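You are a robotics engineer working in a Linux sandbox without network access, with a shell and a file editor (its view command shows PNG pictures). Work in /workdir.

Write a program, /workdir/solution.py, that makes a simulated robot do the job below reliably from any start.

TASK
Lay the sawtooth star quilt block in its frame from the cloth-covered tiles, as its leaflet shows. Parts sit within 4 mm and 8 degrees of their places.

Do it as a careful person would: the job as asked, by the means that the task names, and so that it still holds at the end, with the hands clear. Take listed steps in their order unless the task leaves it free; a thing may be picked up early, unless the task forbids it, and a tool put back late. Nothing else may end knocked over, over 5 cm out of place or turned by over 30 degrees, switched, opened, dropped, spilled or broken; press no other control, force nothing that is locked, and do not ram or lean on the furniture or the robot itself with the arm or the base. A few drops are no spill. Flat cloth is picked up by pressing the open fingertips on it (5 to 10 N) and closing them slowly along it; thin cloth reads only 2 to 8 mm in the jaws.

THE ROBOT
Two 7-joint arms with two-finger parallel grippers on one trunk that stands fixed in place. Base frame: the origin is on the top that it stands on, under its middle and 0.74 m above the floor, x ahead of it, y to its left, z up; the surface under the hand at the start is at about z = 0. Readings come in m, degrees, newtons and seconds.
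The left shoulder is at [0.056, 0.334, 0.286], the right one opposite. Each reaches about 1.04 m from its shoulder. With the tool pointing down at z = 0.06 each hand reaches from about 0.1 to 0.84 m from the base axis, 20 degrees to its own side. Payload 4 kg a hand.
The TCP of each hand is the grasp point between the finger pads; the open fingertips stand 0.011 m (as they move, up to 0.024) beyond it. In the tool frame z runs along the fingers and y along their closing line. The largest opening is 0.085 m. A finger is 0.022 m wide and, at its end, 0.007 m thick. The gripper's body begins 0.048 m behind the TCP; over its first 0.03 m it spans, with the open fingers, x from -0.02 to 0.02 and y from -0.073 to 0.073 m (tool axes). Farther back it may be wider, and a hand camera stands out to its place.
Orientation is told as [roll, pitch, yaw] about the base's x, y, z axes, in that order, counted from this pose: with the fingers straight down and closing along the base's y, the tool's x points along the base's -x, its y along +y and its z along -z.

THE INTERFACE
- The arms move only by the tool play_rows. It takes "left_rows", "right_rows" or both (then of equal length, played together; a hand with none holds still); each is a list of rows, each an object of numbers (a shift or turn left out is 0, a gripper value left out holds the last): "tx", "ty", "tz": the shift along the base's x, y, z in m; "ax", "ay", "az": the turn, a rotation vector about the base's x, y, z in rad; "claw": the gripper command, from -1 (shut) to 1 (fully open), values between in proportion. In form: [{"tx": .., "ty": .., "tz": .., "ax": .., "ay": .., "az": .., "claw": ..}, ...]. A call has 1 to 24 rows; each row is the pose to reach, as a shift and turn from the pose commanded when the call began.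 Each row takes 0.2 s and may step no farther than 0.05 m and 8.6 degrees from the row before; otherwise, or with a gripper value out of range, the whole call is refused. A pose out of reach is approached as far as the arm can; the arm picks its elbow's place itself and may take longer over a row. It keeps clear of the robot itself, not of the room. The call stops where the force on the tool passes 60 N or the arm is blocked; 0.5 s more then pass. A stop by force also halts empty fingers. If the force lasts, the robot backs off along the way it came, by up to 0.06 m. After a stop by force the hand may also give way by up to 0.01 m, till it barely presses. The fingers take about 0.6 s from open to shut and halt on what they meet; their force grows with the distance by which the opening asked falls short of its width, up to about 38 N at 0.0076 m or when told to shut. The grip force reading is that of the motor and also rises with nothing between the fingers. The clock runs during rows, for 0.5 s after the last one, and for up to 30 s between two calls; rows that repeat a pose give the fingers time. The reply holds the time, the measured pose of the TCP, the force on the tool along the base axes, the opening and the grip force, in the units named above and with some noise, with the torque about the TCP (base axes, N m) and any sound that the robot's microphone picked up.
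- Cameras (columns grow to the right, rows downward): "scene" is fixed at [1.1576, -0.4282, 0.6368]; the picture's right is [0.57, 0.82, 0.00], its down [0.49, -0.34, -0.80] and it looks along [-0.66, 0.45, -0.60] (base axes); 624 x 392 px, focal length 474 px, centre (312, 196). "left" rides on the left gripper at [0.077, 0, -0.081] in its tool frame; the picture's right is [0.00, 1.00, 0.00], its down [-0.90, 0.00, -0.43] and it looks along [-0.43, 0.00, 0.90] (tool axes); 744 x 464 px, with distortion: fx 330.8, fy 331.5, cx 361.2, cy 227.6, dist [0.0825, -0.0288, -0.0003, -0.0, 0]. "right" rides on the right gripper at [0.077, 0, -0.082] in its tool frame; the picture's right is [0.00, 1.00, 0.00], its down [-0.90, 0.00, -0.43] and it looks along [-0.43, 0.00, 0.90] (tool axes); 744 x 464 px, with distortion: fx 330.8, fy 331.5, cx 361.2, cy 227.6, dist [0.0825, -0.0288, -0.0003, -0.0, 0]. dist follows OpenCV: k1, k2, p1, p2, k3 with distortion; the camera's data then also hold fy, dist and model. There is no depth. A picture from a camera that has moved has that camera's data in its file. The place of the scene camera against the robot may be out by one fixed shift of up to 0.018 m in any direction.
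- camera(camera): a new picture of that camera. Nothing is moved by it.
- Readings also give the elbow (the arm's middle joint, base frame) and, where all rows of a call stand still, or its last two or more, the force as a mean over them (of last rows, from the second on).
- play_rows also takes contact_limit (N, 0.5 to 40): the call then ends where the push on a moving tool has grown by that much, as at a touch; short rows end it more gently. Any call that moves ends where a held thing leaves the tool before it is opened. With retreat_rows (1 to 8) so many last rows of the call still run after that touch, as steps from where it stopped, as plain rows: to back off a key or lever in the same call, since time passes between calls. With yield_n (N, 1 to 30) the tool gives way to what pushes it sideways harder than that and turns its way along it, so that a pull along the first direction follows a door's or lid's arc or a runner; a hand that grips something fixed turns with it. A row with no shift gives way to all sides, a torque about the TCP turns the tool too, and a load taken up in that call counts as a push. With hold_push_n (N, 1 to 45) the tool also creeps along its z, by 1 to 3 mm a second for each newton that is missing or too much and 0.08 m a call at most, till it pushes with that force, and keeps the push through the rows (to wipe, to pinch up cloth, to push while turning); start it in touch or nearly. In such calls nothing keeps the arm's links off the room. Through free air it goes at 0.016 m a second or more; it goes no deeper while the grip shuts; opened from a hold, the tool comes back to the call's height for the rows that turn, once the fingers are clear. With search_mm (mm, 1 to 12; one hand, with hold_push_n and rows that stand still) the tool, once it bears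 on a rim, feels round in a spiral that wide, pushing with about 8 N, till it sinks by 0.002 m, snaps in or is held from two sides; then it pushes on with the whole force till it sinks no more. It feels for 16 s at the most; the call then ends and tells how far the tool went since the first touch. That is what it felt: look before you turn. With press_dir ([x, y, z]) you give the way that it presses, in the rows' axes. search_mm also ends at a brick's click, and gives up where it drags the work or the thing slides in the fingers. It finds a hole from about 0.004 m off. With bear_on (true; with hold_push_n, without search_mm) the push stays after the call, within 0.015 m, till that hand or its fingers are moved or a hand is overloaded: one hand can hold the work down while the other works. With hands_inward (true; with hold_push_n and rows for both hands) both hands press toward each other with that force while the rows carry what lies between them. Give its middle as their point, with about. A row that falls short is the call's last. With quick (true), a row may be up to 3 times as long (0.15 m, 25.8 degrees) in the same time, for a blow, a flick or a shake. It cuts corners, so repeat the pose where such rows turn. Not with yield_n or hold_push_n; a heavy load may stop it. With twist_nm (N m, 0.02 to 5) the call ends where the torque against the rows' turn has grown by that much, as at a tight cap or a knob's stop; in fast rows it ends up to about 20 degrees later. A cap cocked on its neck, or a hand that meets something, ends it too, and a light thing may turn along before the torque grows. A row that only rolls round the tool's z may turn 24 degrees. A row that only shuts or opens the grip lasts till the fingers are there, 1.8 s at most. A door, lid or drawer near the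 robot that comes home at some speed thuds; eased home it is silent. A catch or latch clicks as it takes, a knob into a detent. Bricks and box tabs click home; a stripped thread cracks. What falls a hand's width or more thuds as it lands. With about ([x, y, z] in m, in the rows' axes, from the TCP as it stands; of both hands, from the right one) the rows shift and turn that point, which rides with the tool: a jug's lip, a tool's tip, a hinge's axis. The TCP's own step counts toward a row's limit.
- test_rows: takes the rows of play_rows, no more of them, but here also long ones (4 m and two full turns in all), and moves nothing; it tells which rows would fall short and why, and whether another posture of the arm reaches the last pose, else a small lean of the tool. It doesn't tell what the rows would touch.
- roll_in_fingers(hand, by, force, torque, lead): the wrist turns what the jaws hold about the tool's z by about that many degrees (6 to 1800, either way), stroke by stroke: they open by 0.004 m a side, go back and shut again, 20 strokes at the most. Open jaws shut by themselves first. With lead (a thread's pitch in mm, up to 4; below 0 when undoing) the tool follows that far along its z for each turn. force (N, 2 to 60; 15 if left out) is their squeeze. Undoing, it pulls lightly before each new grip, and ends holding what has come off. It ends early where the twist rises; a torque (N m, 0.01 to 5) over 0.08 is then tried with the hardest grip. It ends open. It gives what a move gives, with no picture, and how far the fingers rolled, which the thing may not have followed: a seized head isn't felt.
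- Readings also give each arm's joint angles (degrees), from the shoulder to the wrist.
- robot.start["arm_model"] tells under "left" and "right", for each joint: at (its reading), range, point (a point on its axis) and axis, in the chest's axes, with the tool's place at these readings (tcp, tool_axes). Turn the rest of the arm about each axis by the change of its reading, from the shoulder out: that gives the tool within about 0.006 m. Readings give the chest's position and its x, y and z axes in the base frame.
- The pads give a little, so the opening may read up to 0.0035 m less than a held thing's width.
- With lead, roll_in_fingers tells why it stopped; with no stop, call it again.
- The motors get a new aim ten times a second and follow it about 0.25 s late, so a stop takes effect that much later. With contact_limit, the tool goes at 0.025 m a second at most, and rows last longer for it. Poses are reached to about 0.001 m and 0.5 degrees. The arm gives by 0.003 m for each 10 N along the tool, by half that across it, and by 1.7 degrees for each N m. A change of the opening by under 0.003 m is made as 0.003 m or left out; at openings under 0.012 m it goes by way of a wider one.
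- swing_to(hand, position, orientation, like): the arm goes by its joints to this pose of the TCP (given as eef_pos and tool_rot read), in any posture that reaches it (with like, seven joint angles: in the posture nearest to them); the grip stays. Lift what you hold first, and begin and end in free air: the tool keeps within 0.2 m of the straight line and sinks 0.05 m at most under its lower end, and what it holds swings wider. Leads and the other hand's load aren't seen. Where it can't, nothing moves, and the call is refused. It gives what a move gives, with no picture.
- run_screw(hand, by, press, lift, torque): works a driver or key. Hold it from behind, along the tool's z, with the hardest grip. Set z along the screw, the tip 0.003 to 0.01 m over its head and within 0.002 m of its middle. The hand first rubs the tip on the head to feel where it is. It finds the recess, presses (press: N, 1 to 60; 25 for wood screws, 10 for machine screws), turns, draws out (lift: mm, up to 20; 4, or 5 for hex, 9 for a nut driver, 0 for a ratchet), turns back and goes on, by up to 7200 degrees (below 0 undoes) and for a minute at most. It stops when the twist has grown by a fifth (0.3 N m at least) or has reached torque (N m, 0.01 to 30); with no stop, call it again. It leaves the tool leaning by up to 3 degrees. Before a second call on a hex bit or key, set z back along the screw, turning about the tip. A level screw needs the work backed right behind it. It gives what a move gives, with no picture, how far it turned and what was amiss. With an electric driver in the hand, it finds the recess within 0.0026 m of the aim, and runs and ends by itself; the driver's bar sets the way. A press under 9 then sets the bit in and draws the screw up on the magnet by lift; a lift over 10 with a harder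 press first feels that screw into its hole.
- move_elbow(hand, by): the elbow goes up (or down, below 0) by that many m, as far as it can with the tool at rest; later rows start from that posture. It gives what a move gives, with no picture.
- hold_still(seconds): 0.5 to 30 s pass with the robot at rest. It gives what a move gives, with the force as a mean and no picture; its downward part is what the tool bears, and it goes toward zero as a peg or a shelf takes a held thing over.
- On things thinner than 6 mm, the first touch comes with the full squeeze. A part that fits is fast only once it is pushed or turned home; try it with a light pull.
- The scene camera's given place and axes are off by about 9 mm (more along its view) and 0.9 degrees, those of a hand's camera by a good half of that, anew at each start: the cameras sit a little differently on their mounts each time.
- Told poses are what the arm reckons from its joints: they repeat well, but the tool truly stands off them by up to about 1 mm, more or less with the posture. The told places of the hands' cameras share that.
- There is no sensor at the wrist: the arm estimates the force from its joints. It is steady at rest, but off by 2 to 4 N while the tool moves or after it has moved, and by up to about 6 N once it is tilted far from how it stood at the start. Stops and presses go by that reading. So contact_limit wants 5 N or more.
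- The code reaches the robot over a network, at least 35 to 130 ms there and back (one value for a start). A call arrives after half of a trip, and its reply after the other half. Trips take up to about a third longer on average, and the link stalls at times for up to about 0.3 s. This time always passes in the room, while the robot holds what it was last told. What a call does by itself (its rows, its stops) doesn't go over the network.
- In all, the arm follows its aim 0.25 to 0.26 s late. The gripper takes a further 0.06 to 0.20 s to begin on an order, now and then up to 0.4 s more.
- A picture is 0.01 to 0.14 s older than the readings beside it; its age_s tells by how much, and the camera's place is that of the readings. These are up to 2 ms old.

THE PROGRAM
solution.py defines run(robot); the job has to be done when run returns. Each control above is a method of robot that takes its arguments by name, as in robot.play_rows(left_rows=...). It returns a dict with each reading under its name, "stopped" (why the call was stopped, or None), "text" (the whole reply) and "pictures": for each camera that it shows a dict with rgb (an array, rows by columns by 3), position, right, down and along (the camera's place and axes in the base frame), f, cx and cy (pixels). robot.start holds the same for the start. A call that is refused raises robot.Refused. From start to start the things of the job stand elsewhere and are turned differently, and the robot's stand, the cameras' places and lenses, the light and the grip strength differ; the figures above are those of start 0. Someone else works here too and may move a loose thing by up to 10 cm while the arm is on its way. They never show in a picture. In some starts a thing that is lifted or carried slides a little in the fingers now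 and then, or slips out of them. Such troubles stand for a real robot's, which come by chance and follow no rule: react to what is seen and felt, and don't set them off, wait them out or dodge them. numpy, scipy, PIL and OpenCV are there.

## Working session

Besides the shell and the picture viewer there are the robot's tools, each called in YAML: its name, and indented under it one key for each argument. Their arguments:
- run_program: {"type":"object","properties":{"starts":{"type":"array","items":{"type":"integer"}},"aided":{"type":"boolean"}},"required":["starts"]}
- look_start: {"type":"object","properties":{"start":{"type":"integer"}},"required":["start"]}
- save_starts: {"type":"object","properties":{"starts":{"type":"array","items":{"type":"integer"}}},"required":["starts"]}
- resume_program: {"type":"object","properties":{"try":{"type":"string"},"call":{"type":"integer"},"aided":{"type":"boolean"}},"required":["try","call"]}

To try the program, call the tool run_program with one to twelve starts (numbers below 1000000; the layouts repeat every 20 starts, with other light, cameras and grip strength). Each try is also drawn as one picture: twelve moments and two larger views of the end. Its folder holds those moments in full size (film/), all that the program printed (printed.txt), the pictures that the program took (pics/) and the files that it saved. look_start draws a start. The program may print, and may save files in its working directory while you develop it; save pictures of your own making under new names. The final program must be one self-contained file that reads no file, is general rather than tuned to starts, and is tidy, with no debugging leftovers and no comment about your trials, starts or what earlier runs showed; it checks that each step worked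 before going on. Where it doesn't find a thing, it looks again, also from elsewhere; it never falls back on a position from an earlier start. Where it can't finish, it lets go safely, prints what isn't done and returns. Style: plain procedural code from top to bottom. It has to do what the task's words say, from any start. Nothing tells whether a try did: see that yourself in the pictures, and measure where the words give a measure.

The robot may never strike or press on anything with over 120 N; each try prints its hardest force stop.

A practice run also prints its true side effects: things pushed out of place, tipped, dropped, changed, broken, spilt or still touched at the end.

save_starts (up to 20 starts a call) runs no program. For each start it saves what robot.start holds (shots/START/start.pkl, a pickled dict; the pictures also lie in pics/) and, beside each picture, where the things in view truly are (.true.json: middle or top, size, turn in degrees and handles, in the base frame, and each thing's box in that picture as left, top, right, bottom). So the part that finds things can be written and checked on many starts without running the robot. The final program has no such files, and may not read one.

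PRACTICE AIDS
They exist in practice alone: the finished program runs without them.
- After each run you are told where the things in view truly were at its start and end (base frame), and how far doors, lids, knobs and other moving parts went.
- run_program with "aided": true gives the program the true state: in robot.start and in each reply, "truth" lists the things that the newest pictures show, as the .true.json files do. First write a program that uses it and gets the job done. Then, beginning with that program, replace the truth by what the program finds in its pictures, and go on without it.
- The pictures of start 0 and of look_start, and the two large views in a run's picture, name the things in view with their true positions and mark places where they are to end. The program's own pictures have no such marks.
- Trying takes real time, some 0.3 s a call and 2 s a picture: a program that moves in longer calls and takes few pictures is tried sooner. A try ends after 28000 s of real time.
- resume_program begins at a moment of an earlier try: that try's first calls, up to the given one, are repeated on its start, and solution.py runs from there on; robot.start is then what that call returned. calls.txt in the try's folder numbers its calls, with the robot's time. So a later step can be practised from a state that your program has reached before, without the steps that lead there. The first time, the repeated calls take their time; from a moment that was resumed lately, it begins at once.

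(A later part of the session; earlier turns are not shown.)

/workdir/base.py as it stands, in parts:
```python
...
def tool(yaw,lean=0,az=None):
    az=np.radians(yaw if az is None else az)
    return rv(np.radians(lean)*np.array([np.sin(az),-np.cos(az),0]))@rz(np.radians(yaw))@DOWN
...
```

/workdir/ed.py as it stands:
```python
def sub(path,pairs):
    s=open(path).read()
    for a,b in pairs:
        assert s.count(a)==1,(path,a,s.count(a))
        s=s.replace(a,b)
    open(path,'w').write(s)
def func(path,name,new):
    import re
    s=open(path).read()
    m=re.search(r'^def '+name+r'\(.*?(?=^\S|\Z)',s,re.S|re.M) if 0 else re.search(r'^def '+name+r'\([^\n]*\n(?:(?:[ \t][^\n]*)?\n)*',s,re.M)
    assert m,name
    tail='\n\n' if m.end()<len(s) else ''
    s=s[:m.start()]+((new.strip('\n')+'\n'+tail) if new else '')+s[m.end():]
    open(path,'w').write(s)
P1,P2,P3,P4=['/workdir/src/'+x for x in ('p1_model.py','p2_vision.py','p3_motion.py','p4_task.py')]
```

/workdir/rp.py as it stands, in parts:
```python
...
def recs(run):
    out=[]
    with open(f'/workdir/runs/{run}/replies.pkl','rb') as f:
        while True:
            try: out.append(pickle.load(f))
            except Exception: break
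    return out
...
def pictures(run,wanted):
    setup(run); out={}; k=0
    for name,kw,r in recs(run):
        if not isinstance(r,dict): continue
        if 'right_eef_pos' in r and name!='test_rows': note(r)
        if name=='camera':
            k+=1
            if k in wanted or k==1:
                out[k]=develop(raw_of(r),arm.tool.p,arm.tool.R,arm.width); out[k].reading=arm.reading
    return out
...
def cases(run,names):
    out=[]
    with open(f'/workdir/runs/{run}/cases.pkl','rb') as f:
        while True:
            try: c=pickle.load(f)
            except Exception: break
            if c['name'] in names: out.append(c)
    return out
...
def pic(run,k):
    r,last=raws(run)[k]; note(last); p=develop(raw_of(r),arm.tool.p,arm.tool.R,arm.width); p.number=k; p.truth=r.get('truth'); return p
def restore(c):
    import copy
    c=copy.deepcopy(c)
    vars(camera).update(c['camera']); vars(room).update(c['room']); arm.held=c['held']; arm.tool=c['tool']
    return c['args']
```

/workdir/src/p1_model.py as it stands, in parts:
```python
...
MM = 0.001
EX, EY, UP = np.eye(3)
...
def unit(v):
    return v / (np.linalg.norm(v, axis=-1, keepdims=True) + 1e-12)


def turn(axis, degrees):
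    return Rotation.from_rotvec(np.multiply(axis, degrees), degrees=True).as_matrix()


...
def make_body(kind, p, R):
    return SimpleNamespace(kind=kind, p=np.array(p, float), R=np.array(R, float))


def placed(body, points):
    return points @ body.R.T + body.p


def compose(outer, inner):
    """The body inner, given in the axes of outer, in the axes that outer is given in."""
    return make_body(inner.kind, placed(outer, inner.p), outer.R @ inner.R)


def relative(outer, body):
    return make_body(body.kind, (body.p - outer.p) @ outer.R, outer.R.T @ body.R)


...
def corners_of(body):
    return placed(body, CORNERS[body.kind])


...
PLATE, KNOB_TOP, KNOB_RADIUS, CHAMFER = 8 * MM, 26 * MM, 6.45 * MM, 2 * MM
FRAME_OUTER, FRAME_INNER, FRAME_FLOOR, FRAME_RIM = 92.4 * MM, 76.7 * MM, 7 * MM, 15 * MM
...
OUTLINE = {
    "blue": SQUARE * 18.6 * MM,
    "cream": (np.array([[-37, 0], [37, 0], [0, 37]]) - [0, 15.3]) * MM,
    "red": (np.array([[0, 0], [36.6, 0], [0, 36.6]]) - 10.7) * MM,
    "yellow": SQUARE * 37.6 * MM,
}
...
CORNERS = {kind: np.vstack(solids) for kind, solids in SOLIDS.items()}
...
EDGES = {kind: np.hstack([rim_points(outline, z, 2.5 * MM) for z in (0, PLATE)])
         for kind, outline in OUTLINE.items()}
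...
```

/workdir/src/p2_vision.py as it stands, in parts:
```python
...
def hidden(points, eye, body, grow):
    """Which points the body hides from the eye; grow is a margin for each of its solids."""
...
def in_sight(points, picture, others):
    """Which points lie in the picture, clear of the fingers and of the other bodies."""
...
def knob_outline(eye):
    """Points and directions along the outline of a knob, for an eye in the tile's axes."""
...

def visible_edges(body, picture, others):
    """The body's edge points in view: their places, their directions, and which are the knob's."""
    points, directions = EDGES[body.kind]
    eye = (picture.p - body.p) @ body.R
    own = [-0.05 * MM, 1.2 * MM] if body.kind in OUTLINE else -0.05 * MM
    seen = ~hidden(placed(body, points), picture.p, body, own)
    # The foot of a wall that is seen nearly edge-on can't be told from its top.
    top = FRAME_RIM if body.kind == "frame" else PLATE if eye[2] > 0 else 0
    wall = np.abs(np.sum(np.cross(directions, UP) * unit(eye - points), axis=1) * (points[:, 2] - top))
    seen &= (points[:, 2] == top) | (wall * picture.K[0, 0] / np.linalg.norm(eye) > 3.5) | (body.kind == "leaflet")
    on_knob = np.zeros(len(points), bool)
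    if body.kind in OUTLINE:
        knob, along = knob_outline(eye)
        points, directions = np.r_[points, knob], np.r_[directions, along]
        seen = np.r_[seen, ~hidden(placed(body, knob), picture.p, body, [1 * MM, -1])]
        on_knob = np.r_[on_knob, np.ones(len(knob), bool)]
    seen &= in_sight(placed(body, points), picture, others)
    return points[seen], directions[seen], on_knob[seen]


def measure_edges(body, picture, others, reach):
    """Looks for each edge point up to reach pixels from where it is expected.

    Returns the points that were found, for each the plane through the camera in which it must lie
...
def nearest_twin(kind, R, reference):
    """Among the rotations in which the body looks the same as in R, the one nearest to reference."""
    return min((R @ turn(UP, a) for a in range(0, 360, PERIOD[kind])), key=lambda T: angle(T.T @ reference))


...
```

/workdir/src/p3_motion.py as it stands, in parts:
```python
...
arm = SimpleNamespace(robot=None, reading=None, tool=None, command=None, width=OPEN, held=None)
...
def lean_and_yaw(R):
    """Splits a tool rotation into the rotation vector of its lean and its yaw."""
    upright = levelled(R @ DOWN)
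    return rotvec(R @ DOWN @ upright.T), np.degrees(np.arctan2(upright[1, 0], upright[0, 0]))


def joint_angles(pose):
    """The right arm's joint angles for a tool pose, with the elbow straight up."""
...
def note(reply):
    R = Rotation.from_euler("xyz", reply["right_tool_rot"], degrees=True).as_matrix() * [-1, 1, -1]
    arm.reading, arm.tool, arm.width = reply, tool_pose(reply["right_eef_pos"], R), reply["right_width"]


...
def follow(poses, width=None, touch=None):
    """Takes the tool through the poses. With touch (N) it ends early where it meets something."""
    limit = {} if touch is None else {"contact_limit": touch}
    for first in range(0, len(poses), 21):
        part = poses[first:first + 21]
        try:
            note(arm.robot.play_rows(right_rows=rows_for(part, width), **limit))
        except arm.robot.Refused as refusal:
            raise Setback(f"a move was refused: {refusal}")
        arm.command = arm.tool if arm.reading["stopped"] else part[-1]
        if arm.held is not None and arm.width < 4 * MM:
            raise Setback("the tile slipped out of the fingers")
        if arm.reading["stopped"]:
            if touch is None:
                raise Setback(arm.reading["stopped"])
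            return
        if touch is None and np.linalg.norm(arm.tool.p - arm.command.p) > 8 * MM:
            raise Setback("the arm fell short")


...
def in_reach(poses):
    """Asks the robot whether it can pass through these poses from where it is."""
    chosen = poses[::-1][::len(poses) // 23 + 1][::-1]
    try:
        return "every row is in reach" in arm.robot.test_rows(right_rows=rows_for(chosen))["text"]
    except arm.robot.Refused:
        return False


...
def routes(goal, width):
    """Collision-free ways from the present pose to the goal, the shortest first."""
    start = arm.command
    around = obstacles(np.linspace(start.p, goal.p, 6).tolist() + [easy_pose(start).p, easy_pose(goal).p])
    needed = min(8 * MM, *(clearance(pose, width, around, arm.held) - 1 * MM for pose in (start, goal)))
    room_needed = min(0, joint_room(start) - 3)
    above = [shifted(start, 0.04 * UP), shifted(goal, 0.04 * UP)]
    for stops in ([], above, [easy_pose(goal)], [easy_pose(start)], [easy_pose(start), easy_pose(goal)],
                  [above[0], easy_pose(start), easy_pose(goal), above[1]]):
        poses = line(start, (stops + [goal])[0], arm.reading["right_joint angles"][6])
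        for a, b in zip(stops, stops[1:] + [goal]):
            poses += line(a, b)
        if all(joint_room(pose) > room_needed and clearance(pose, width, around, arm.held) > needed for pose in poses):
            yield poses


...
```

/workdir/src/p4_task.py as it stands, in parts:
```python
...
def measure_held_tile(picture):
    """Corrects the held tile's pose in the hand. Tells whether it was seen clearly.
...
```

View /workdir/v/a.png

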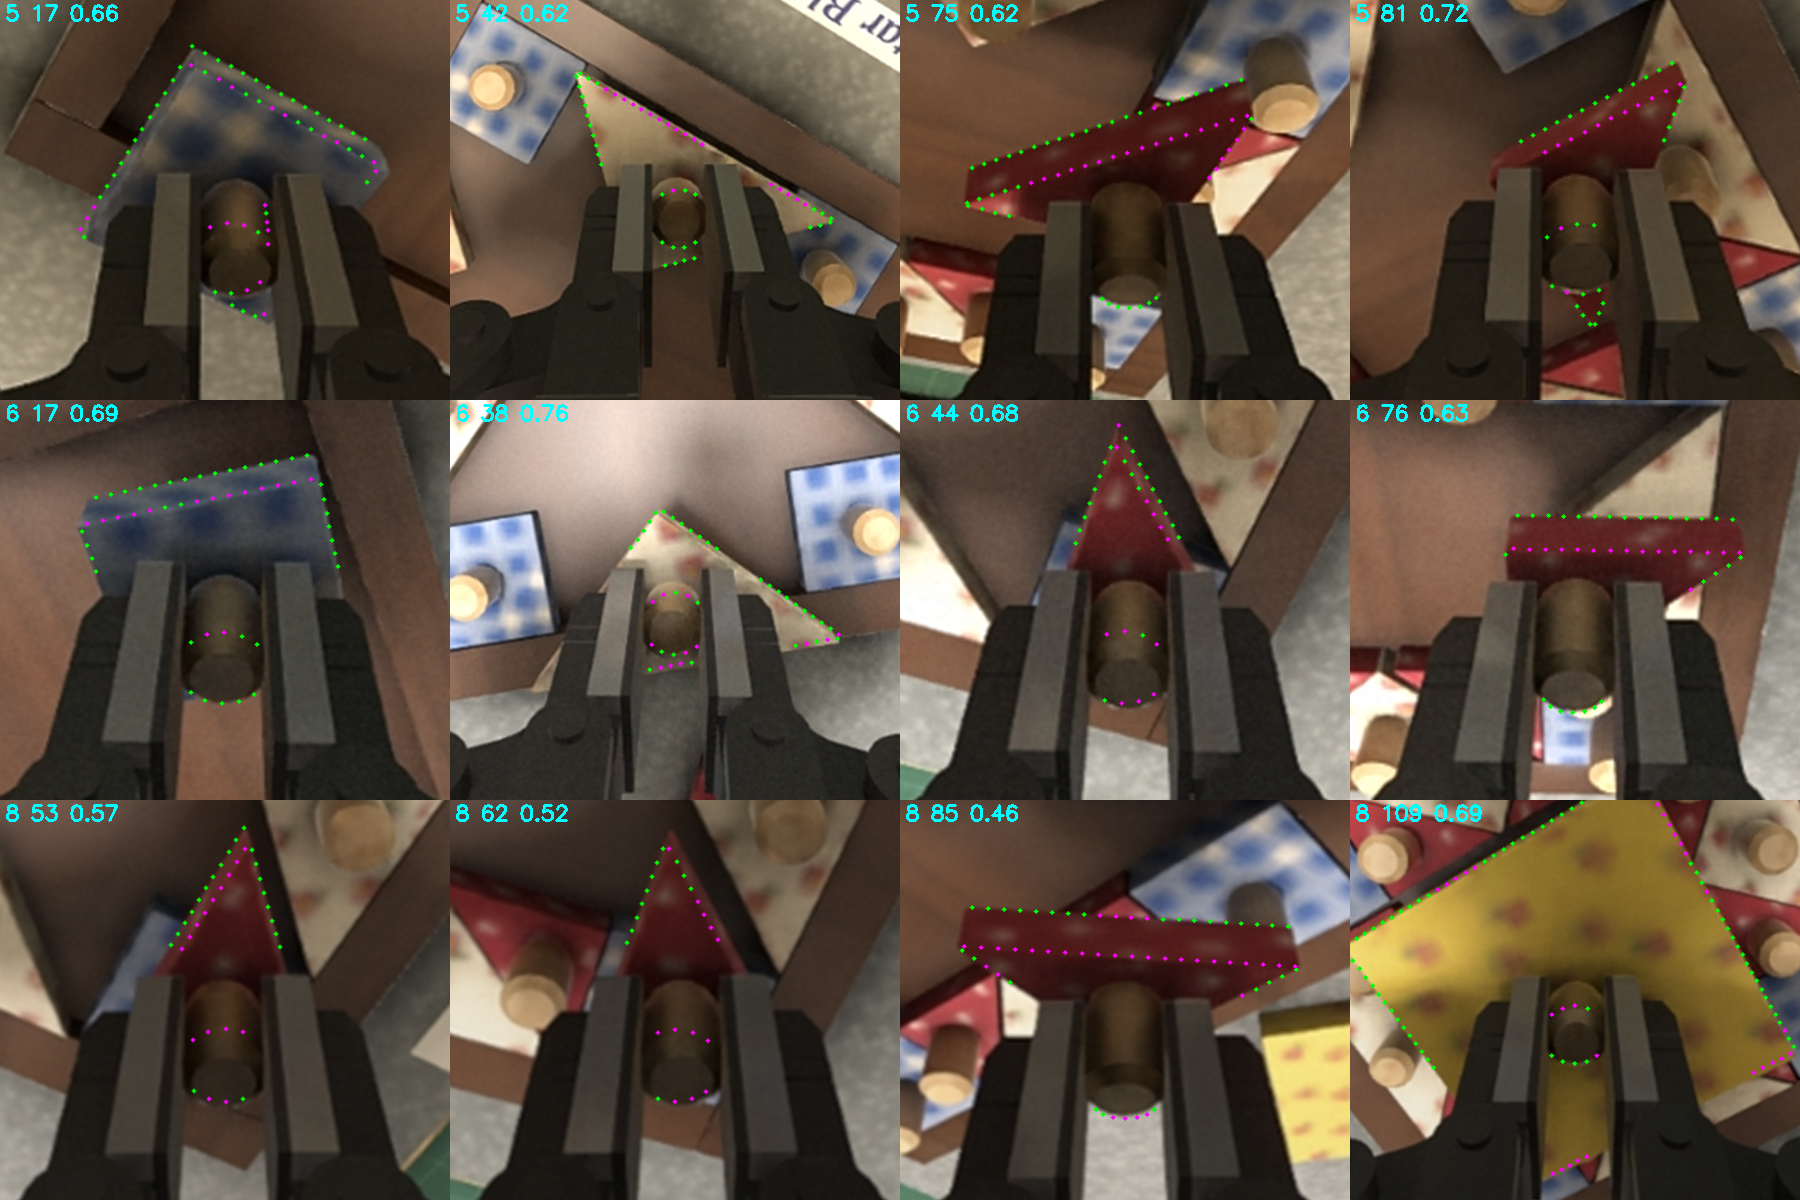

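```bash
cd /workdir; python - <<'E'
exec(open('ed.py').read())
sub(P2,[("""    seen &= in_sight(placed(body, points), picture, others)
    return points[seen], directions[seen], on_knob[seen]
""","""    seen &= in_sight(placed(body, points), picture, others)
    if gripped(body, picture):
        # In the hand's shadow only the outline shows, not the edges that lie before the tile itself.
        beyond = placed(body, points + 0.1 * (points - eye))
        seen &= ~hidden(beyond, picture.p, body, -0.4 * MM) | (on_knob & (points[:, 0] * eye[0] + points[:, 1] * eye[1] < 0))
    return points[seen], directions[seen], on_knob[seen]
"""),
("""def visible_edges(""","""def gripped(body, picture):
    return body.kind in OUTLINE and picture.width < 15 * MM and np.linalg.norm(body.p - picture.tool.p) < 0.05


def visible_edges(""")])
E
timeout 500 python t30.py; timeout 550 python t29.py 008_start{5,6,7,8} | awk '{printf "%s   ", $0; if (NR%2==0) print ""}'
```

```text
t5 17 blue lean0 0.72 1.00 0.96 0.82 0.75 0.68 0.78 | free z 0.8 0.96 28   t5 20 blue lean0 0.71 0.87 0.87 0.90 0.83 0.84 0.77 | free z 1.2 0.83 30   
t5 23 blue lean10 0.67 0.88 0.94 0.94 0.82 0.59 0.61 | free z 0.8 0.94 32   t5 26 blue lean10 0.61 0.69 0.83 0.94 0.94 0.76 0.69 | free z -0.3 0.97 34   
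t5 30 blue lean10 0.61 0.69 0.80 0.97 0.94 0.74 0.74 | free z -0.4 0.97 35   t5 33 cream lean30 0.74 0.91 0.98 0.98 0.91 0.78 0.83 | free z 0.5 0.98 45   
t5 36 cream lean55 0.91 0.91 0.83 0.83 0.87 0.88 0.84 | free z 2.4 0.83 23   t5 39 cream lean0 0.78 0.89 0.94 0.96 0.83 0.85 0.80 | free z 0.9 0.92 52   
t5 42 cream lean20 0.92 0.92 0.96 1.00 1.00 0.91 0.91 | free z 0.0 1.00 23   t5 48 cream lean45 0.88 0.96 1.00 1.00 0.93 0.74 0.85 | free z 0.7 1.00 26   
t5 54 cream lean0 0.79 0.83 0.85 0.91 0.92 0.92 0.87 | free z -0.5 0.94 53   t5 69 red lean0 0.79 0.81 0.97 0.90 0.90 0.87 0.83 | free z -0.5 0.90 30   
t5 72 red lean0 0.81 0.86 0.86 0.93 1.00 1.00 0.00 | free z -0.8 1.00 13   t5 75 red lean20 0.69 0.64 0.67 0.75 0.78 0.73 0.64 | free z -0.8 0.82 40   
t5 78 red lean0 0.91 0.84 0.85 0.85 0.91 0.89 0.87 | free z -1.4 0.92 28   t5 81 red lean0 0.71 0.79 1.00 0.96 0.93 0.90 0.86 | free z 0.0 0.96 28   
t5 84 red lean0 0.87 0.96 0.96 0.96 1.00 1.00 0.83 | free z -1.2 1.00 24   t5 90 yellow lean20 0.81 0.91 1.00 0.80 0.78 0.78 0.75 | free z 1.2 1.00 79   
t6 17 blue lean0 0.75 0.84 0.84 0.97 0.87 0.77 0.76 | free z -0.3 0.90 31   t6 20 blue lean0 0.75 0.84 0.91 1.00 0.81 0.87 0.75 | free z 0.9 0.91 32   
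t6 23 blue lean10 0.72 0.81 0.81 1.00 0.96 0.81 0.72 | free z -0.5 0.96 27   t6 26 blue lean10 0.64 0.72 0.81 0.97 0.86 0.84 0.74 | free z -0.1 0.97 36   
t6 29 cream lean30 0.73 1.00 1.00 1.00 1.00 0.80 0.87 | free z 0.7 1.00 31   t6 32 cream lean20 0.86 1.00 1.00 0.97 0.97 0.93 0.89 | free z 1.0 1.00 29   
t6 35 cream lean40 0.88 1.00 0.98 0.97 0.95 0.81 0.55 | free z 1.5 1.00 41   t6 38 cream lean20 1.00 0.86 0.89 0.89 0.90 0.80 0.93 | free z 0.9 0.95 19   
t6 44 red lean0 0.86 0.93 0.93 1.00 1.00 1.00 1.00 | free z -0.9 1.00 15   t6 47 red lean0 0.77 0.78 1.00 1.00 0.91 0.83 0.86 | free z 0.3 1.00 23   
t6 59 blue lean10 0.63 0.69 0.71 0.86 0.74 0.66 0.68 | free z -0.3 0.83 35   t6 70 red lean0 0.73 0.94 1.00 1.00 1.00 1.00 0.86 | free z -1.2 1.00 16   
t6 73 red lean10 0.60 0.60 0.69 0.87 0.93 0.83 0.87 | free z -0.7 0.90 29   t6 76 red lean10 0.78 0.85 0.79 0.96 0.93 0.82 0.63 | free z -0.7 0.96 28   
t6 79 red lean10 0.78 0.71 0.93 0.93 0.89 0.80 0.70 | free z -0.2 0.89 28   t6 91 red lean10 0.69 0.74 0.80 0.94 0.91 0.85 0.88 | free z -0.6 0.94 35   
t6 94 yellow lean20 0.80 0.71 0.97 0.91 0.72 0.73 0.73 | free z 0.7 0.99 88   t7 17 blue lean0 0.74 0.91 0.93 0.91 0.82 0.73 0.76 | free z 0.8 0.93 43   
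t7 20 blue lean10 0.72 0.86 0.93 0.98 0.79 0.72 0.86 | free z 0.3 0.98 43   t7 23 blue lean10 0.60 0.79 0.91 1.00 0.94 0.80 0.74 | free z -0.1 1.00 34   
t7 26 blue lean20 0.71 0.70 0.87 0.98 0.78 0.76 0.82 | free z 0.2 0.93 45   t7 29 cream lean10 0.85 0.93 0.86 0.85 0.88 0.83 0.82 | free z -0.7 0.80 25   
t7 32 cream lean30 0.84 0.94 0.98 0.98 0.96 0.58 0.80 | free z 0.9 0.98 48   t7 35 cream lean40 0.71 1.00 1.00 1.00 1.00 0.82 0.63 | free z 0.5 1.00 35   
t7 38 cream lean45 0.82 0.97 1.00 1.00 0.97 0.97 0.70 | free z 0.5 0.97 36   t7 41 cream lean10 0.76 0.82 0.85 0.98 0.76 0.83 0.84 | free z 1.0 0.88 41   
t7 44 red lean0 0.70 0.81 0.89 0.96 0.89 0.82 0.83 | free z -0.3 1.00 28   t7 53 red lean0 0.70 0.84 0.88 0.91 0.91 0.88 0.79 | free z -1.2 0.88 33   
t7 56 red lean0 0.71 0.85 0.88 0.97 0.88 0.85 0.85 | free z -0.6 0.94 33   t7 59 red lean0 0.76 0.83 0.96 0.96 1.00 0.89 0.79 | free z -0.4 1.00 27   
t7 62 red lean10 0.65 0.77 0.86 0.93 0.93 0.79 0.67 | free z -0.3 0.93 27   t7 65 red lean10 0.76 0.76 0.81 0.85 0.82 0.78 0.77 | free z -0.3 0.89 39   
t7 68 red lean0 0.81 0.82 0.77 0.91 0.91 0.95 0.69 | free z -0.8 0.91 22   t7 74 yellow lean20 0.74 0.68 1.00 1.00 0.77 0.67 0.71 | free z 0.7 1.00 83   
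t8 17 blue lean0 0.70 0.85 0.85 0.93 0.89 0.92 0.88 | free z -0.0 0.96 27   t8 20 blue lean0 0.68 0.84 0.88 0.97 0.91 0.81 0.74 | free z 0.3 0.91 32   
t8 23 blue lean10 0.78 0.81 1.00 0.96 0.93 0.85 0.75 | free z 0.0 0.96 27   t8 26 blue lean0 0.71 0.91 0.88 0.88 0.91 0.82 0.78 | free z 1.7 0.91 33   
t8 29 cream lean20 0.76 0.91 0.97 0.82 0.79 0.62 0.80 | free z 1.7 0.94 33   t8 35 cream lean30 0.88 0.93 1.00 1.00 0.95 0.91 0.89 | free z 0.1 1.00 41   
t8 38 cream lean40 0.74 0.91 0.97 0.97 0.94 0.89 0.69 | free z 0.2 0.97 35   t8 41 cream lean45 0.88 1.00 1.00 0.97 0.97 0.94 0.60 | free z 1.4 1.00 33   
t8 44 cream lean0 0.72 0.96 0.94 0.98 0.81 0.85 0.80 | free z 0.9 0.94 53   t8 47 red lean0 0.93 0.87 1.00 1.00 1.00 1.00 1.00 | free z -0.2 1.00 15   
t8 50 red lean0 0.76 0.77 0.82 0.91 0.91 0.95 0.83 | free z -2.3 0.95 22   t8 53 red lean0 0.80 1.00 1.00 1.00 1.00 1.00 0.80 | free z 0.5 1.00 16   
t8 56 red lean0 0.72 0.75 0.86 0.86 0.96 0.89 0.86 | free z -1.5 0.93 28   t8 59 red lean0 0.81 0.95 0.86 1.00 0.95 0.86 0.77 | free z -0.4 1.00 22   
t8 62 red lean0 0.83 0.00 0.00 0.00 0.00 0.00 0.00 | free z 0.0 0.00 6   t8 65 red lean0 0.88 0.96 1.00 0.96 0.91 0.96 0.79 | free z 0.4 0.96 24   
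t8 68 red lean20 0.73 0.69 0.76 1.00 0.86 0.62 0.59 | free z -0.4 1.00 29   t8 73 red lean0 0.78 0.83 1.00 0.87 0.96 0.96 0.83 | free z -1.5 0.96 23   
t8 79 red lean0 0.62 0.71 0.79 0.91 0.96 0.91 0.70 | free z -1.2 0.96 24   t8 82 red lean10 0.78 0.82 0.86 1.00 0.93 0.93 0.67 | free z -0.5 0.96 28   
t8 85 red lean20 0.47 0.49 0.61 0.71 0.82 0.71 0.56 | free z -1.1 0.82 38   t8 88 red lean20 0.47 0.56 0.59 0.62 0.77 0.72 0.52 | free z -1.3 0.77 39   
t8 91 red lean10 0.81 0.86 1.00 0.90 0.86 0.86 0.93 | free z -2.1 0.90 22   t8 93 red lean16 0.80 0.82 0.82 0.82 0.82 0.82 0.80 | free z -1.0 0.82 11   
t8 94 red lean16 1.00 0.73 0.73 1.00 0.82 0.80 0.80 | free z 0.4 1.00 10   t8 100 red lean0 0.82 0.95 0.87 1.00 1.00 0.91 0.83 | free z -0.7 1.00 23   
t8 103 red lean0 0.77 0.82 0.82 0.95 0.91 1.00 0.91 | free z -2.6 0.95 22   t8 109 yellow lean10 0.68 0.69 0.95 0.72 0.63 0.64 0.34 | free z 1.0 0.95 60   
```

View /workdir/v/a.png

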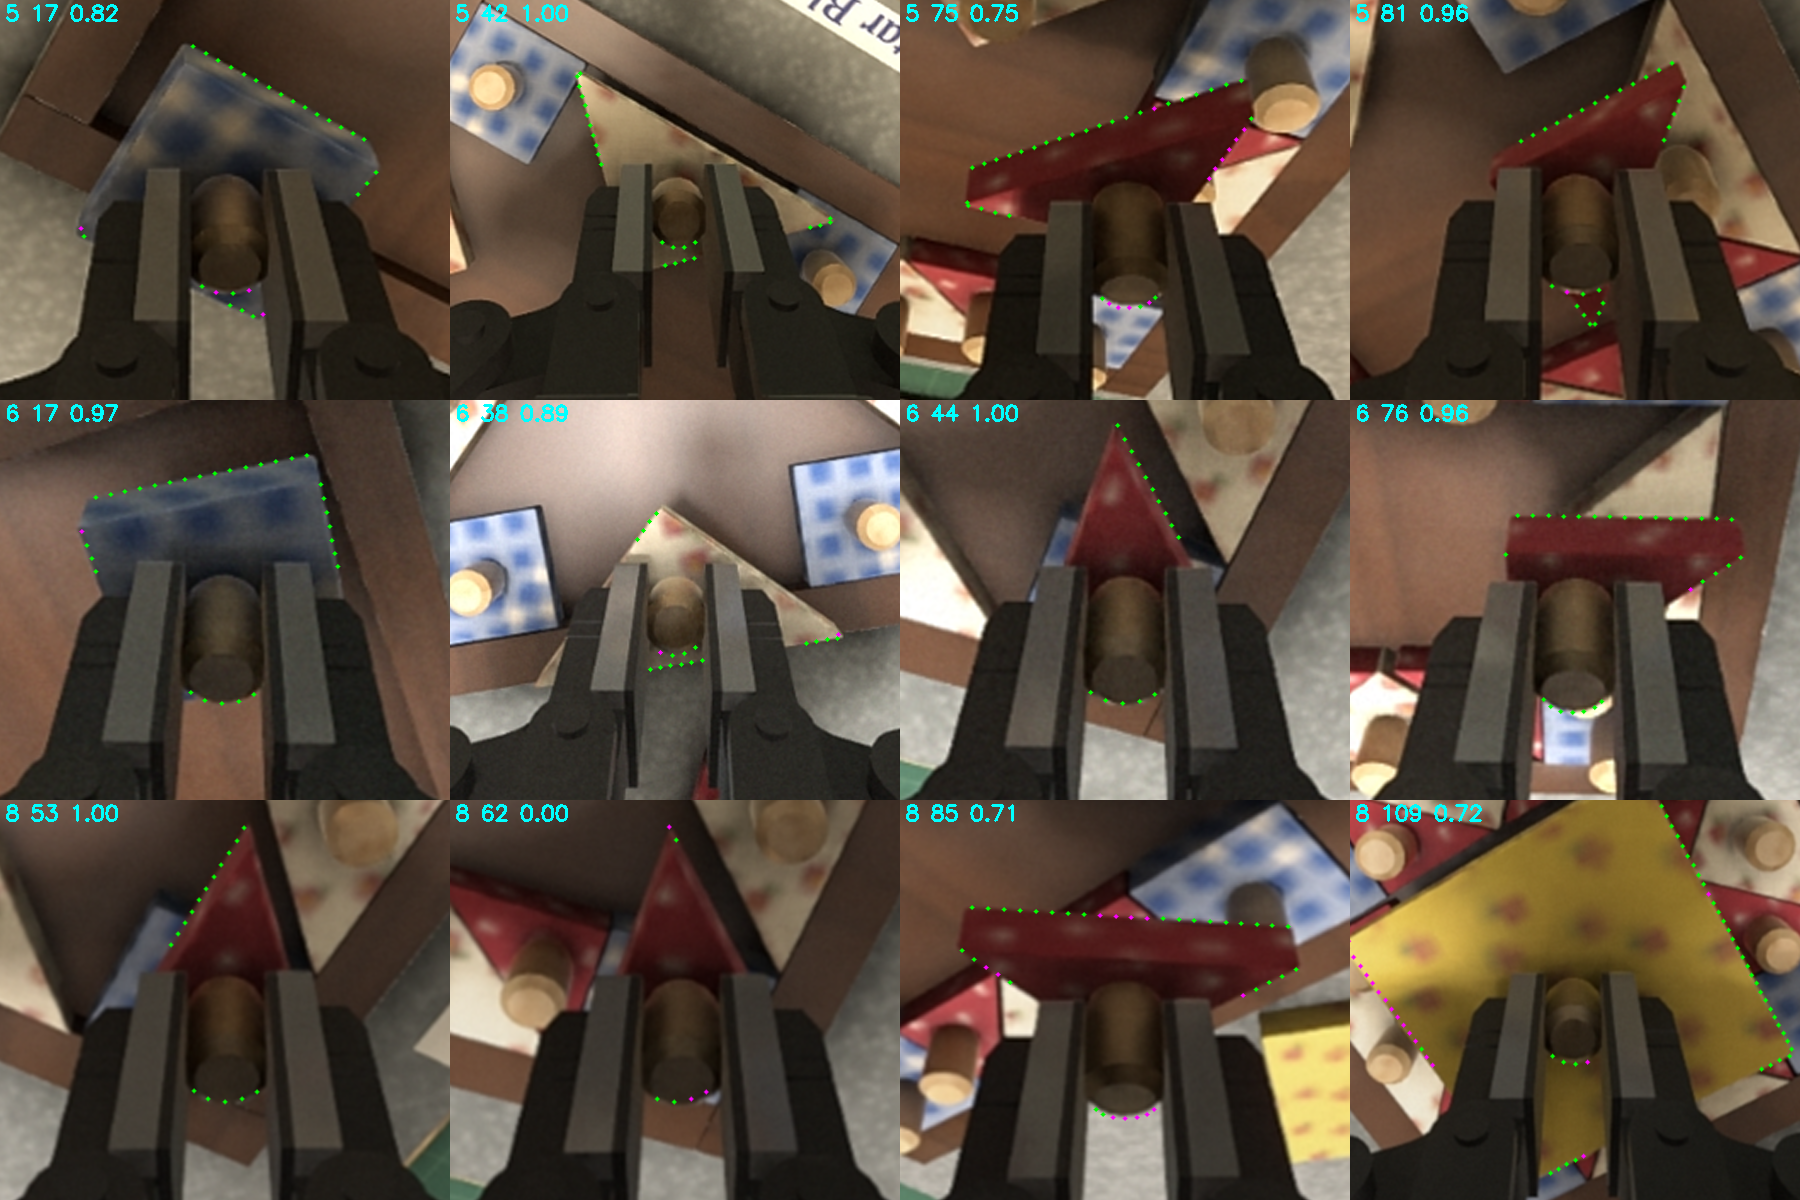

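```bash
cd /workdir; python - <<'E'
exec(open('ed.py').read())
func(P2,'gripped','')
func(P2,'visible_edges','''
def visible_edges(body, picture, others):
    """The body's edge points in view: their places, their directions, and which are the knob's."""
    points, directions = EDGES[body.kind]
    eye = (picture.p - body.p) @ body.R
    seen = ~hidden(placed(body, points), picture.p, body, [-0.05 * MM, 1.2 * MM] if body.kind in OUTLINE else -0.05 * MM)
    gripped = picture.width < 15 * MM and np.linalg.norm(body.p - picture.tool.p) < 0.05 and body.kind in OUTLINE
    if body.kind != "leaflet" and not gripped:
        # The foot of a wall that is seen nearly edge-on can't be told from its top.
        top = FRAME_RIM if body.kind == "frame" else PLATE if eye[2] > 0 else 0
        wall = np.abs(np.sum(np.cross(directions, UP) * unit(eye - points), axis=1) * (points[:, 2] - top))
        seen &= (points[:, 2] == top) | (wall * picture.K[0, 0] / np.linalg.norm(eye) > 3.5)
    on_knob = np.zeros(len(points), bool)
    if body.kind in OUTLINE:
        knob, along = knob_outline(eye)
        points, directions = np.r_[points, knob], np.r_[directions, along]
        seen = np.r_[seen, ~hidden(placed(body, knob), picture.p, body, [1 * MM, -1])]
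        on_knob = np.r_[on_knob, np.ones(len(knob), bool)]
    if gripped:
        # In the hand's shadow only the outline shows, not the edges that have the tile itself behind them.
        behind = placed(body, points + 0.1 * (points - eye))
        seen &= ~hidden(behind, picture.p, body, -0.2 * MM) | (on_knob & (points[:, :2] @ eye[:2] < 0))
    seen &= in_sight(placed(body, points), picture, others)
    return points[seen], directions[seen], on_knob[seen]
''')
E
cat > t31.py <<'E'
# in-hand fit with simulated slides: the expectation is moved, the picture stays
import sys
exec(open('rp.py').read())
names={'large square tile':'yellow','small square tile':'blue','small triangle tile':'red','large triangle tile':'cream'}
def mid(b): return placed(b,(CORNERS[b.kind].min(0)+CORNERS[b.kind].max(0))/2)
rng=np.random.default_rng(0)
R={}
for run in sys.argv[1:]:
    for c in cases(run,['measure_held_tile']):
        restore(c); p=pic(run,c['args'][0]); e=compose(p.tool,arm.held)
        T=[t for t in p.truth or [] if names.get(t['name'])==e.kind and np.linalg.norm(mid(e)-t['centre'])<0.02]
        if not T or T[0]['tilt']>2: continue
        e.R=nearest_twin(e.kind,turn(UP,T[0]['yaw']),e.R); e.p+=T[0]['centre']-mid(e)
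        closing=p.tool.R[:,1]; along=unit(e.R[:,2]-closing*(closing@e.R[:,2])); side=np.cross(closing,along)
        for name,(dz,dx,spin,tip) in dict(none=(0,0,0,0),spin=(0,0,7,0),slide3=(3,0,0,0),slide6=(6,0,0,0),side3=(0,3,0,0),tip=(0,0,0,8)).items():
            sg=rng.choice([-1,1]); pinch=placed(e,19*MM*UP); Q=turn(closing,tip*sg)@turn(along,spin*sg)
            x=make_body(e.kind,pinch+Q@(e.p-pinch)+dz*MM*along+sg*dx*MM*side+rng.normal(0,0.3*MM,3),Q@e.R)
            arm.held=relative(p.tool,x); t0=time.time(); ok=measure_held_tile(p); f=compose(p.tool,arm.held)
            d=(corners_of(f)-corners_of(e))[:2*len(OUTLINE[e.kind])]
            R.setdefault(name,[]).append((np.linalg.norm(d[:,:2],axis=1).max()*1e3,np.abs(d[:,2]).max()*1e3,ok,time.time()-t0))
            if name in('none','spin') and (not ok or R[name][-1][0]>2.2): print(run,p.number,e.kind,name,np.round(R[name][-1],1))
for k,v in R.items():
    v=np.array(v); print(f'{k:8s} n{len(v)} xy pct',np.percentile(v[:,0],[50,80,95,100]).round(1),'z',np.percentile(v[:,1],[50,80,95,100]).round(1),'ok',v[:,2].mean().round(2),'cpu',v[:,3].mean().round(2))
E
timeout 550 python t31.py 008_start{5,6,7,8}
```

```text
008_start6 79 red none [2.3 0.2 1.  0. ]
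008_start8 82 red spin [2.2 0.3 1.  0. ]
none     n77 xy pct [0.9 1.2 1.5 2.3] z [0.2 0.4 0.6 0.6] ok 1.0 cpu 0.01
spin     n77 xy pct [0.9 1.2 1.6 2.2] z [0.2 0.4 0.8 1. ] ok 1.0 cpu 0.01
slide3   n77 xy pct [1.1 1.5 2.3 3.6] z [2.8 3.3 3.6 5.3] ok 1.0 cpu 0.02
slide6   n77 xy pct [1.2 1.9 2.6 5.4] z [ 2.6  5.9  6.4 13. ] ok 1.0 cpu 0.09
side3    n77 xy pct [0.9 1.3 2.  5.4] z [0.2 0.6 2.8 7.3] ok 1.0 cpu 0.03
tip      n77 xy pct [1.3 1.8 2.3 3.5] z [2.9 3.8 5.  7.4] ok 1.0 cpu 0.02
```

```bash
cd /workdir; cat > t32.py <<'E'
import sys
exec(open('rp.py').read())
run=sys.argv[1]; last=None
for n,(name,kw,r) in enumerate(recs(run)):
    if not isinstance(r,dict): continue
    if name=='test_rows' and 'every row' not in r['text']: print('   TEST',r['text'][:260].replace('\n',' '))
    if name=='play_rows' and float(sys.argv[2])<r['time']<float(sys.argv[3]):
        note(r); q=np.array(r['right_joint angles'])
        if last is None or np.abs(q-last).max()>12:
            print(n,f"{r['time']:.0f}",np.round(arm.tool.p,2),'y%.0f l%.0f'%(lean_and_yaw(arm.tool.R)[1],np.linalg.norm(lean_and_yaw(arm.tool.R)[0])),q.round().astype(int),(q-joint_angles(arm.tool)).round().astype(int)); last=q
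E
python t32.py 008_start2 300 460; for r in 0 5 6 7 8; do echo == $r; python t32.py 008_start$r 0 0; done
```

```text
221 301 [ 0.48 -0.07  0.04] y-42 l0 [ 49  45  27  98 -28  44 -50] [ 17   2  27   1 -28   4  24]
224 304 [0.51 0.04 0.09] y-39 l0 [ 54  50  28  74 -24  62 -62] [ 14   2  28   1 -24   3  17]
232 315 [0.32 0.03 0.09] y-56 l0 [ 77  37  35 104 -28  47 -84] [ 23   3  35   1 -28   5  26]
238 324 [0.61 0.06 0.09] y-59 l0 [ 46  63  33  46 -30  77 -81] [ 11   2  33   1 -30   3  13]
246 335 [ 0.32 -0.13  0.09] y-121 l9 [  64   33   48  122  -41   50 -110] [ 34   6  48   1 -29  11  31]
252 346 [0.53 0.03 0.09] y-59 l20 [ 65  58  40  67 -14  67 -92] [ 18   4  40   1 -35  -1  23]
260 356 [0.24 0.11 0.09] y-12 l0 [ 80  37  19  98 -16  47 -65] [ 12   1  19   1 -16   1  14]
266 365 [0.5  0.09 0.09] y-59 l0 [ 58  54  31  66 -27  67 -86] [ 14   2  31   1 -27   4  17]
274 376 [ 0.18 -0.07  0.09] y-11 l20 [ 52  26   7 128 -30  42 -31] [ 5  0  7  0 -4  2  5]
280 388 [0.46 0.08 0.13] y107 l9 [48 44 -6 74 15 63 48] [-3  0 -6  0  4  1 -3]
281 390 [0.56 0.13 0.09] y151 l20 [ 48  61 -10  50  30  70  88] [ -4   0 -10   0   9   2  -4]
289 400 [0.13 0.15 0.11] y160 l5 [ 63  38 -25  95  14  49  68] [-16   3 -25  -1  20   1 -17]
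292 403 [0.08 0.16 0.12] y-160 l25 [ 93  36 -16 101  46  51  62] [-11   1 -16   0  10   6  -8]
295 406 [0.08 0.18 0.12] y140 l25 [94 50 -8 70 22 81 33] [-4  0 -8  0  5  1 -4]
   TEST right hand would fall short: row 2, 3, 4, 5, 6, 7, 8, 9, 10, 11, 12 (row 2: the arm would meet the other arm; short by 0.003 m and 11.0 degrees; another posture of the arm reaches the last pose)
   TEST right hand would fall short: row 3, 4, 5, 6, 7, 8, 9, 10, 11, 12, 13 (row 3: the arm would meet the other arm; short by 0.005 m and 17.0 degrees; another posture of the arm reaches the last pose)
   TEST right hand would fall short: row 1, 2, 3, 4, 5, 6, 7, 8, 9, 10, 11, 12, 13, 14 (row 1: the arm would meet the other arm; short by 0.005 m and 4.0 degrees; another posture of the arm reaches the last pose)
301 415 [0.06 0.18 0.08] y162 l16 [ 90  50 -14  78  24  67  50] [ -8   1 -14   0  11   2  -8]
307 425 [ 0.49 -0.18  0.1 ] y120 l45 [-29  62 -46  84  -1  66 115] [-24  10 -46  -1  36 -10 -30]
314 434 [ 0.54 -0.23  0.15] y140 l20 [-18  50 -43  74  15  77 118] [-21   7 -43  -1  30   0 -23]
317 436 [ 0.48 -0.18  0.17] y160 l10 [ -4  29 -41 106  35  50 106] [-29   6 -41  -1  25   7 -23]
   TEST right hand would fall short: row 13, 14, 15, 16 (row 13: joint 6, 7 at its end (1 is at the shoulder); short by 0.001 m and 67.0 degrees; another posture of the arm reaches the last pose)
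   TEST right hand would fall short: row 14, 15, 16, 17, 18 (row 14: joint 6, 7 at its end (1 is at the shoulder); short by 0.001 m and 67.0 degrees; another posture of the arm reaches the last pose)
   TEST right hand would fall short: row 13, 14, 15, 16, 17 (row 13: joint 6, 7 at its end (1 is at the shoulder); short by 0.001 m and 66.0 degrees; another posture of the arm reaches the last pose)
   TEST right hand would fall short: row 13, 14, 15, 16, 17, 18 (row 13: joint 7 at its end (1 is at the shoulder); short by 0.001 m and 74.0 degrees; another posture of the arm reaches the last pose)
   TEST right hand would fall short: row 14, 15, 16, 17, 18, 19, 20 (row 14: joint 6, 7 at its end (1 is at the shoulder); short by 0.001 m and 74.0 degrees; another posture of the arm reaches the last pose)
   TEST right hand would fall short: row 13, 14, 15, 16, 17, 18, 19 (row 13: joint 6, 7 at its end (1 is at the shoulder); short by 0.0 m and 74.0 degrees; another posture of the arm reaches the last pose)
   TEST right hand would fall short: row 13, 14 (row 13: joint 6, 7 at its end (1 is at the shoulder); short by 0.003 m and 68.0 degrees; another posture of the arm reaches the last pose)
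   TEST right hand would fall short: row 14, 15, 16 (row 14: joint 6, 7 at its end (1 is at the shoulder); short by 0.001 m and 68.0 degrees; another posture of the arm reaches the last pose)
   TEST right hand would fall short: row 13, 14, 15 (row 13: joint 6, 7 at its end (1 is at the shoulder); short by 0.001 m and 68.0 degrees; another posture of the arm reaches the last pose)
329 442 [ 0.49 -0.18  0.09] y141 l0 [ -4  41 -35 101  31  48  95] [-23   5 -35  -1  30   5 -27]
335 453 [0.59 0.11 0.09] y-9 l0 [ 40  66   4  33  -4  80 -48] [ 1  0  4  0 -3  0  1]
== 0
   TEST right hand would fall short: row 2, 3, 4, 5 (row 2: the arm would meet the robot's body; short by 0.009 m and 4.0 degrees; no clear posture reaches the last pose from here; it does with the tool turned by [11.0, 10.0, 1.0] degrees about the base axes)
   TEST right hand would fall short: row 3, 4, 5, 6, 7, 8 (row 3: the arm would meet the other arm; short by 0.004 m and 2.0 degrees; no clear posture reaches the last pose from here; it does with the tool turned by [11.0, 10.0, 1.0] degrees about the base axes)
   TEST right hand would fall short: row 16, 17 (row 16: the arm would meet the robot's body; short by 0.031 m and 6.0 degrees; no clear posture reaches the last pose from here; it does with the tool turned by [11.0, 10.0, 1.0] degrees about the base axes)
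== 5
   TEST right hand would fall short: row 14 (row 14: joint 7 at its end (1 is at the shoulder); short by 0.002 m and 17.0 degrees; another posture of the arm reaches the last pose)
   TEST right hand would fall short: row 15, 16 (row 15: joint 7 at its end (1 is at the shoulder); short by 0.001 m and 18.0 degrees; another posture of the arm reaches the last pose)
   TEST right hand would fall short: row 14, 15, 16 (row 14: joint 7 at its end (1 is at the shoulder); short by 0.003 m and 22.0 degrees; another posture of the arm reaches the last pose)
   TEST right hand would fall short: row 13 (row 13: the arm would meet the robot's body; short by 0.004 m and 30.0 degrees; another posture of the arm reaches the last pose)
   TEST right hand would fall short: row 14, 15 (row 14: the arm would meet the robot's body; short by 0.003 m and 36.0 degrees; another posture of the arm reaches the last pose)
   TEST right hand would fall short: row 14 (row 14: the arm would meet the robot's body; short by 0.006 m and 30.0 degrees; another posture of the arm reaches the last pose)
== 6
== 7
== 8
   TEST right hand would fall short: row 14, 15 (row 14: joint 7 at its end (1 is at the shoulder); short by 0.001 m and 11.0 degrees; another posture of the arm reaches the last pose)
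   TEST right hand would fall short: row 14, 15, 16 (row 14: joint 7 at its end (1 is at the shoulder); short by 0.001 m and 11.0 degrees; another posture of the arm reaches the last pose)
   TEST right hand would fall short: row 14, 15 (row 14: joint 7 at its end (1 is at the shoulder); short by 0.0 m and 10.0 degrees; another posture of the arm reaches the last pose)
```

```bash
cd /workdir; cat > t33.py <<'E'
import sys
exec(open('rp.py').read())
for run in sys.argv[1:]:
  last=None
  for n,(name,kw,r) in enumerate(recs(run)):
    if not isinstance(r,dict): continue
    if name=='play_rows': last=r
    if name=='test_rows':
        az=np.degrees([x['az'] for x in kw['right_rows']]).round().astype(int)
        ok='every row' in r['text']
        wrap=np.abs(np.diff(az)).max(initial=0)>180
        if (not ok and 'joint' in r['text']) or wrap: print(run[-1],n,ok,'j7',last['right_joint angles'][6],az.tolist() if not ok else (az[np.argmax(np.abs(np.diff(az)))],az[-1]),r['text'][29:90] if not ok else '')
E
python t33.py 008_start{2,5,6,7,8} | cut -c1-260
```

```text
2 299 False j7 32.6 [-13, -25, -38, -51, -64, -78, -91, -105, -119, -132, -146, -160, -174, 163, 150, 159, 168, -166, -154, -148] row 1, 2, 3, 4, 5, 6, 7, 8, 9, 10, 11, 12, 13, 14 (row 1: the
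2 319 False j7 105.6 [-15, -29, -44, -58, -73, -88, -102, -117, -132, -146, -161, -176, 168, 153, 138, 131] row 13, 14, 15, 16 (row 13: joint 6, 7 at its end (1 is at th
2 320 False j7 105.6 [0, -15, -29, -44, -58, -73, -88, -102, -117, -132, -146, -161, -176, 168, 153, 138, 131, 131] row 14, 15, 16, 17, 18 (row 14: joint 6, 7 at its end (1 is a
2 321 False j7 105.6 [-15, -29, -44, -58, -73, -88, -102, -117, -132, -146, -161, -176, 168, 153, 138, 131, 131] row 13, 14, 15, 16, 17 (row 13: joint 6, 7 at its end (1 is a
2 322 False j7 105.6 [-7, -22, -36, -51, -65, -80, -94, -109, -123, -138, -152, -167, 176, 162, 147, 133, 118, 111] row 13, 14, 15, 16, 17, 18 (row 13: joint 7 at its end (1 is 
2 323 False j7 105.6 [0, -7, -22, -36, -51, -65, -80, -94, -109, -123, -138, -152, -167, 176, 162, 147, 133, 118, 111, 111] row 14, 15, 16, 17, 18, 19, 20 (row 14: joint 6, 7 at its end
2 324 False j7 105.6 [-7, -22, -36, -51, -65, -80, -94, -109, -123, -138, -152, -167, 176, 162, 147, 133, 118, 111, 111] row 13, 14, 15, 16, 17, 18, 19 (row 13: joint 6, 7 at its end
2 325 False j7 105.6 [-14, -29, -44, -58, -73, -87, -102, -117, -131, -146, -161, -176, 168, 161] row 13, 14 (row 13: joint 6, 7 at its end (1 is at the should
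2 326 False j7 105.6 [0, -14, -29, -44, -58, -73, -87, -102, -117, -131, -146, -161, -176, 168, 161, 161] row 14, 15, 16 (row 14: joint 6, 7 at its end (1 is at the sh
2 327 False j7 105.6 [-14, -29, -44, -58, -73, -87, -102, -117, -131, -146, -161, -176, 168, 161, 161] row 13, 14, 15 (row 13: joint 6, 7 at its end (1 is at the sh
5 96 False j7 -23.9 [-13, -25, -38, -51, -64, -78, -91, -105, -119, -133, -147, -161, -175, 172] row 14 (row 14: joint 7 at its end (1 is at the shoulder); sh
5 97 False j7 -23.9 [0, -13, -25, -38, -51, -64, -78, -91, -105, -119, -133, -147, -161, -175, 172, 172] row 15, 16 (row 15: joint 7 at its end (1 is at the shoulder)
5 98 False j7 -23.9 [-6, -19, -32, -45, -58, -71, -85, -98, -112, -125, -139, -152, -166, 174, 173, 172] row 14, 15, 16 (row 14: joint 7 at its end (1 is at the shoul
5 352 False j7 -43.1 [8, 23, 38, 53, 68, 83, 99, 114, 129, 144, 159, 174, -178] row 13 (row 13: the arm would meet the robot's body; short by
5 353 False j7 -43.1 [0, 8, 23, 38, 53, 68, 83, 99, 114, 129, 144, 159, 174, -178, -178] row 14, 15 (row 14: the arm would meet the robot's body; shor
5 354 False j7 -43.1 [15, 29, 44, 59, 74, 89, 103, 118, 133, 148, 162, 173, 179, -178] row 14 (row 14: the arm would meet the robot's body; short by
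8 289 False j7 24.6 [-7, -20, -33, -47, -60, -74, -87, -101, -114, -127, -141, -154, -167, 177, 170] row 14, 15 (row 14: joint 7 at its end (1 is at the shoulder)
8 290 False j7 24.6 [-7, -20, -33, -47, -60, -74, -87, -101, -114, -127, -141, -154, -167, 177, 170, 170] row 14, 15, 16 (row 14: joint 7 at its end (1 is at the shoul
8 291 False j7 24.6 [-7, -22, -37, -52, -66, -81, -96, -111, -126, -140, -155, -165, -174, 175, 170] row 14, 15 (row 14: joint 7 at its end (1 is at the shoulder)
```

```bash
cd /workdir; grep -n "did not shut" runs/008_start{0,5}/log.txt | head -4 | cut -c1-150; tail -60 runs/008_start0/log.txt | head -5 | cut -c1-200; grep -n "take_hold True" runs/008_start0/log.txt | tail -1 | cut -c1-250; grep -A14 "take_hold True" runs/008_start0/log.txt | tail -14 | cut -c1-200
```

```text
runs/008_start0/log.txt:121:[  108.6 n  80 pic 22]   ! take_hold Setback: the fingers did not shut on the tile as they should
runs/008_start0/log.txt:122:[  108.6 n  80 pic 22] ! work_on Setback: the fingers did not shut on the tile as they should
runs/008_start5/log.txt:639:[  400.4 n 287 pic 65]   ! take_hold Setback: the fingers did not shut on the tile as they should
runs/008_start5/log.txt:640:[  400.4 n 287 pic 65] ! work_on Setback: the fingers did not shut on the tile as they should
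[  486.1 n 331 pic 75]     < travel False tool(79.4,164.9,103.1 yaw92 lean21) cpu0.0
[  486.1 n 331 pic 75]     > travel tool(491.8,-236.6,107.8 yaw-20 lean0)
[  486.1 n 331 pic 75]     < travel False tool(79.4,164.9,103.1 yaw92 lean21) cpu0.0
[  486.1 n 331 pic 75]     > travel tool(551.8,-236.6,107.8 yaw-20 lean0)
[  486.1 n 331 pic 75]     < travel False tool(79.4,164.9,103.1 yaw92 lean21) cpu0.0
732:[  452.2 n 318 pic 75]   < take_hold True red(94.9,170.6,15.7 yaw1.7 tilt109.0 q0.61) held p[-0.6, 3.8, 36.7] r[73.7, 61.7, -61.8] world red(94.9,170.6,15.7 yaw1.7 tilt109.0) w9.1 cpu0.1
[  452.2 n 318 pic 75]   > move tool(79.3,165.3,52.6 yaw92 lean21) tool(79.3,165.3,62.6 yaw92 lean21) tool(79.3,165.3,103.1 yaw92 lean21)
[  453.8 n 319 pic 75]   < move None tool(79.4,164.9,103.0 yaw92 lean21) F[1.9, 0.1, 1.2] cpu0.0
[  453.8 n 319 pic 75]   > set_down
[  453.8 n 319 pic 75]     > travel tool(491.8,-176.6,107.8 yaw-20 lean0)
[  453.8 n 319 pic 75]     < travel False tool(79.4,164.9,103.0 yaw92 lean21) cpu0.0
[  453.8 n 319 pic 75]     > travel tool(551.8,-176.6,107.8 yaw-20 lean0)
[  453.8 n 319 pic 75]     < travel False tool(79.4,164.9,103.0 yaw92 lean21) cpu0.0
[  453.8 n 319 pic 75]     > travel tool(491.8,-236.6,107.8 yaw-20 lean0)
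[  453.8 n 319 pic 75]     < travel False tool(79.4,164.9,103.0 yaw92 lean21) cpu0.0
[  453.8 n 319 pic 75]     > travel tool(551.8,-236.6,107.8 yaw-20 lean0)
[  453.8 n 319 pic 75]     < travel False tool(79.4,164.9,103.0 yaw92 lean21) cpu0.0
[  453.8 n 319 pic 75]     > travel tool(611.8,-176.6,107.8 yaw-20 lean0)
[  453.8 n 319 pic 75]     < travel False tool(79.4,164.9,103.0 yaw92 lean21) cpu0.0
[  453.8 n 319 pic 75]     > travel tool(431.8,-176.6,107.8 yaw-20 lean0)
```

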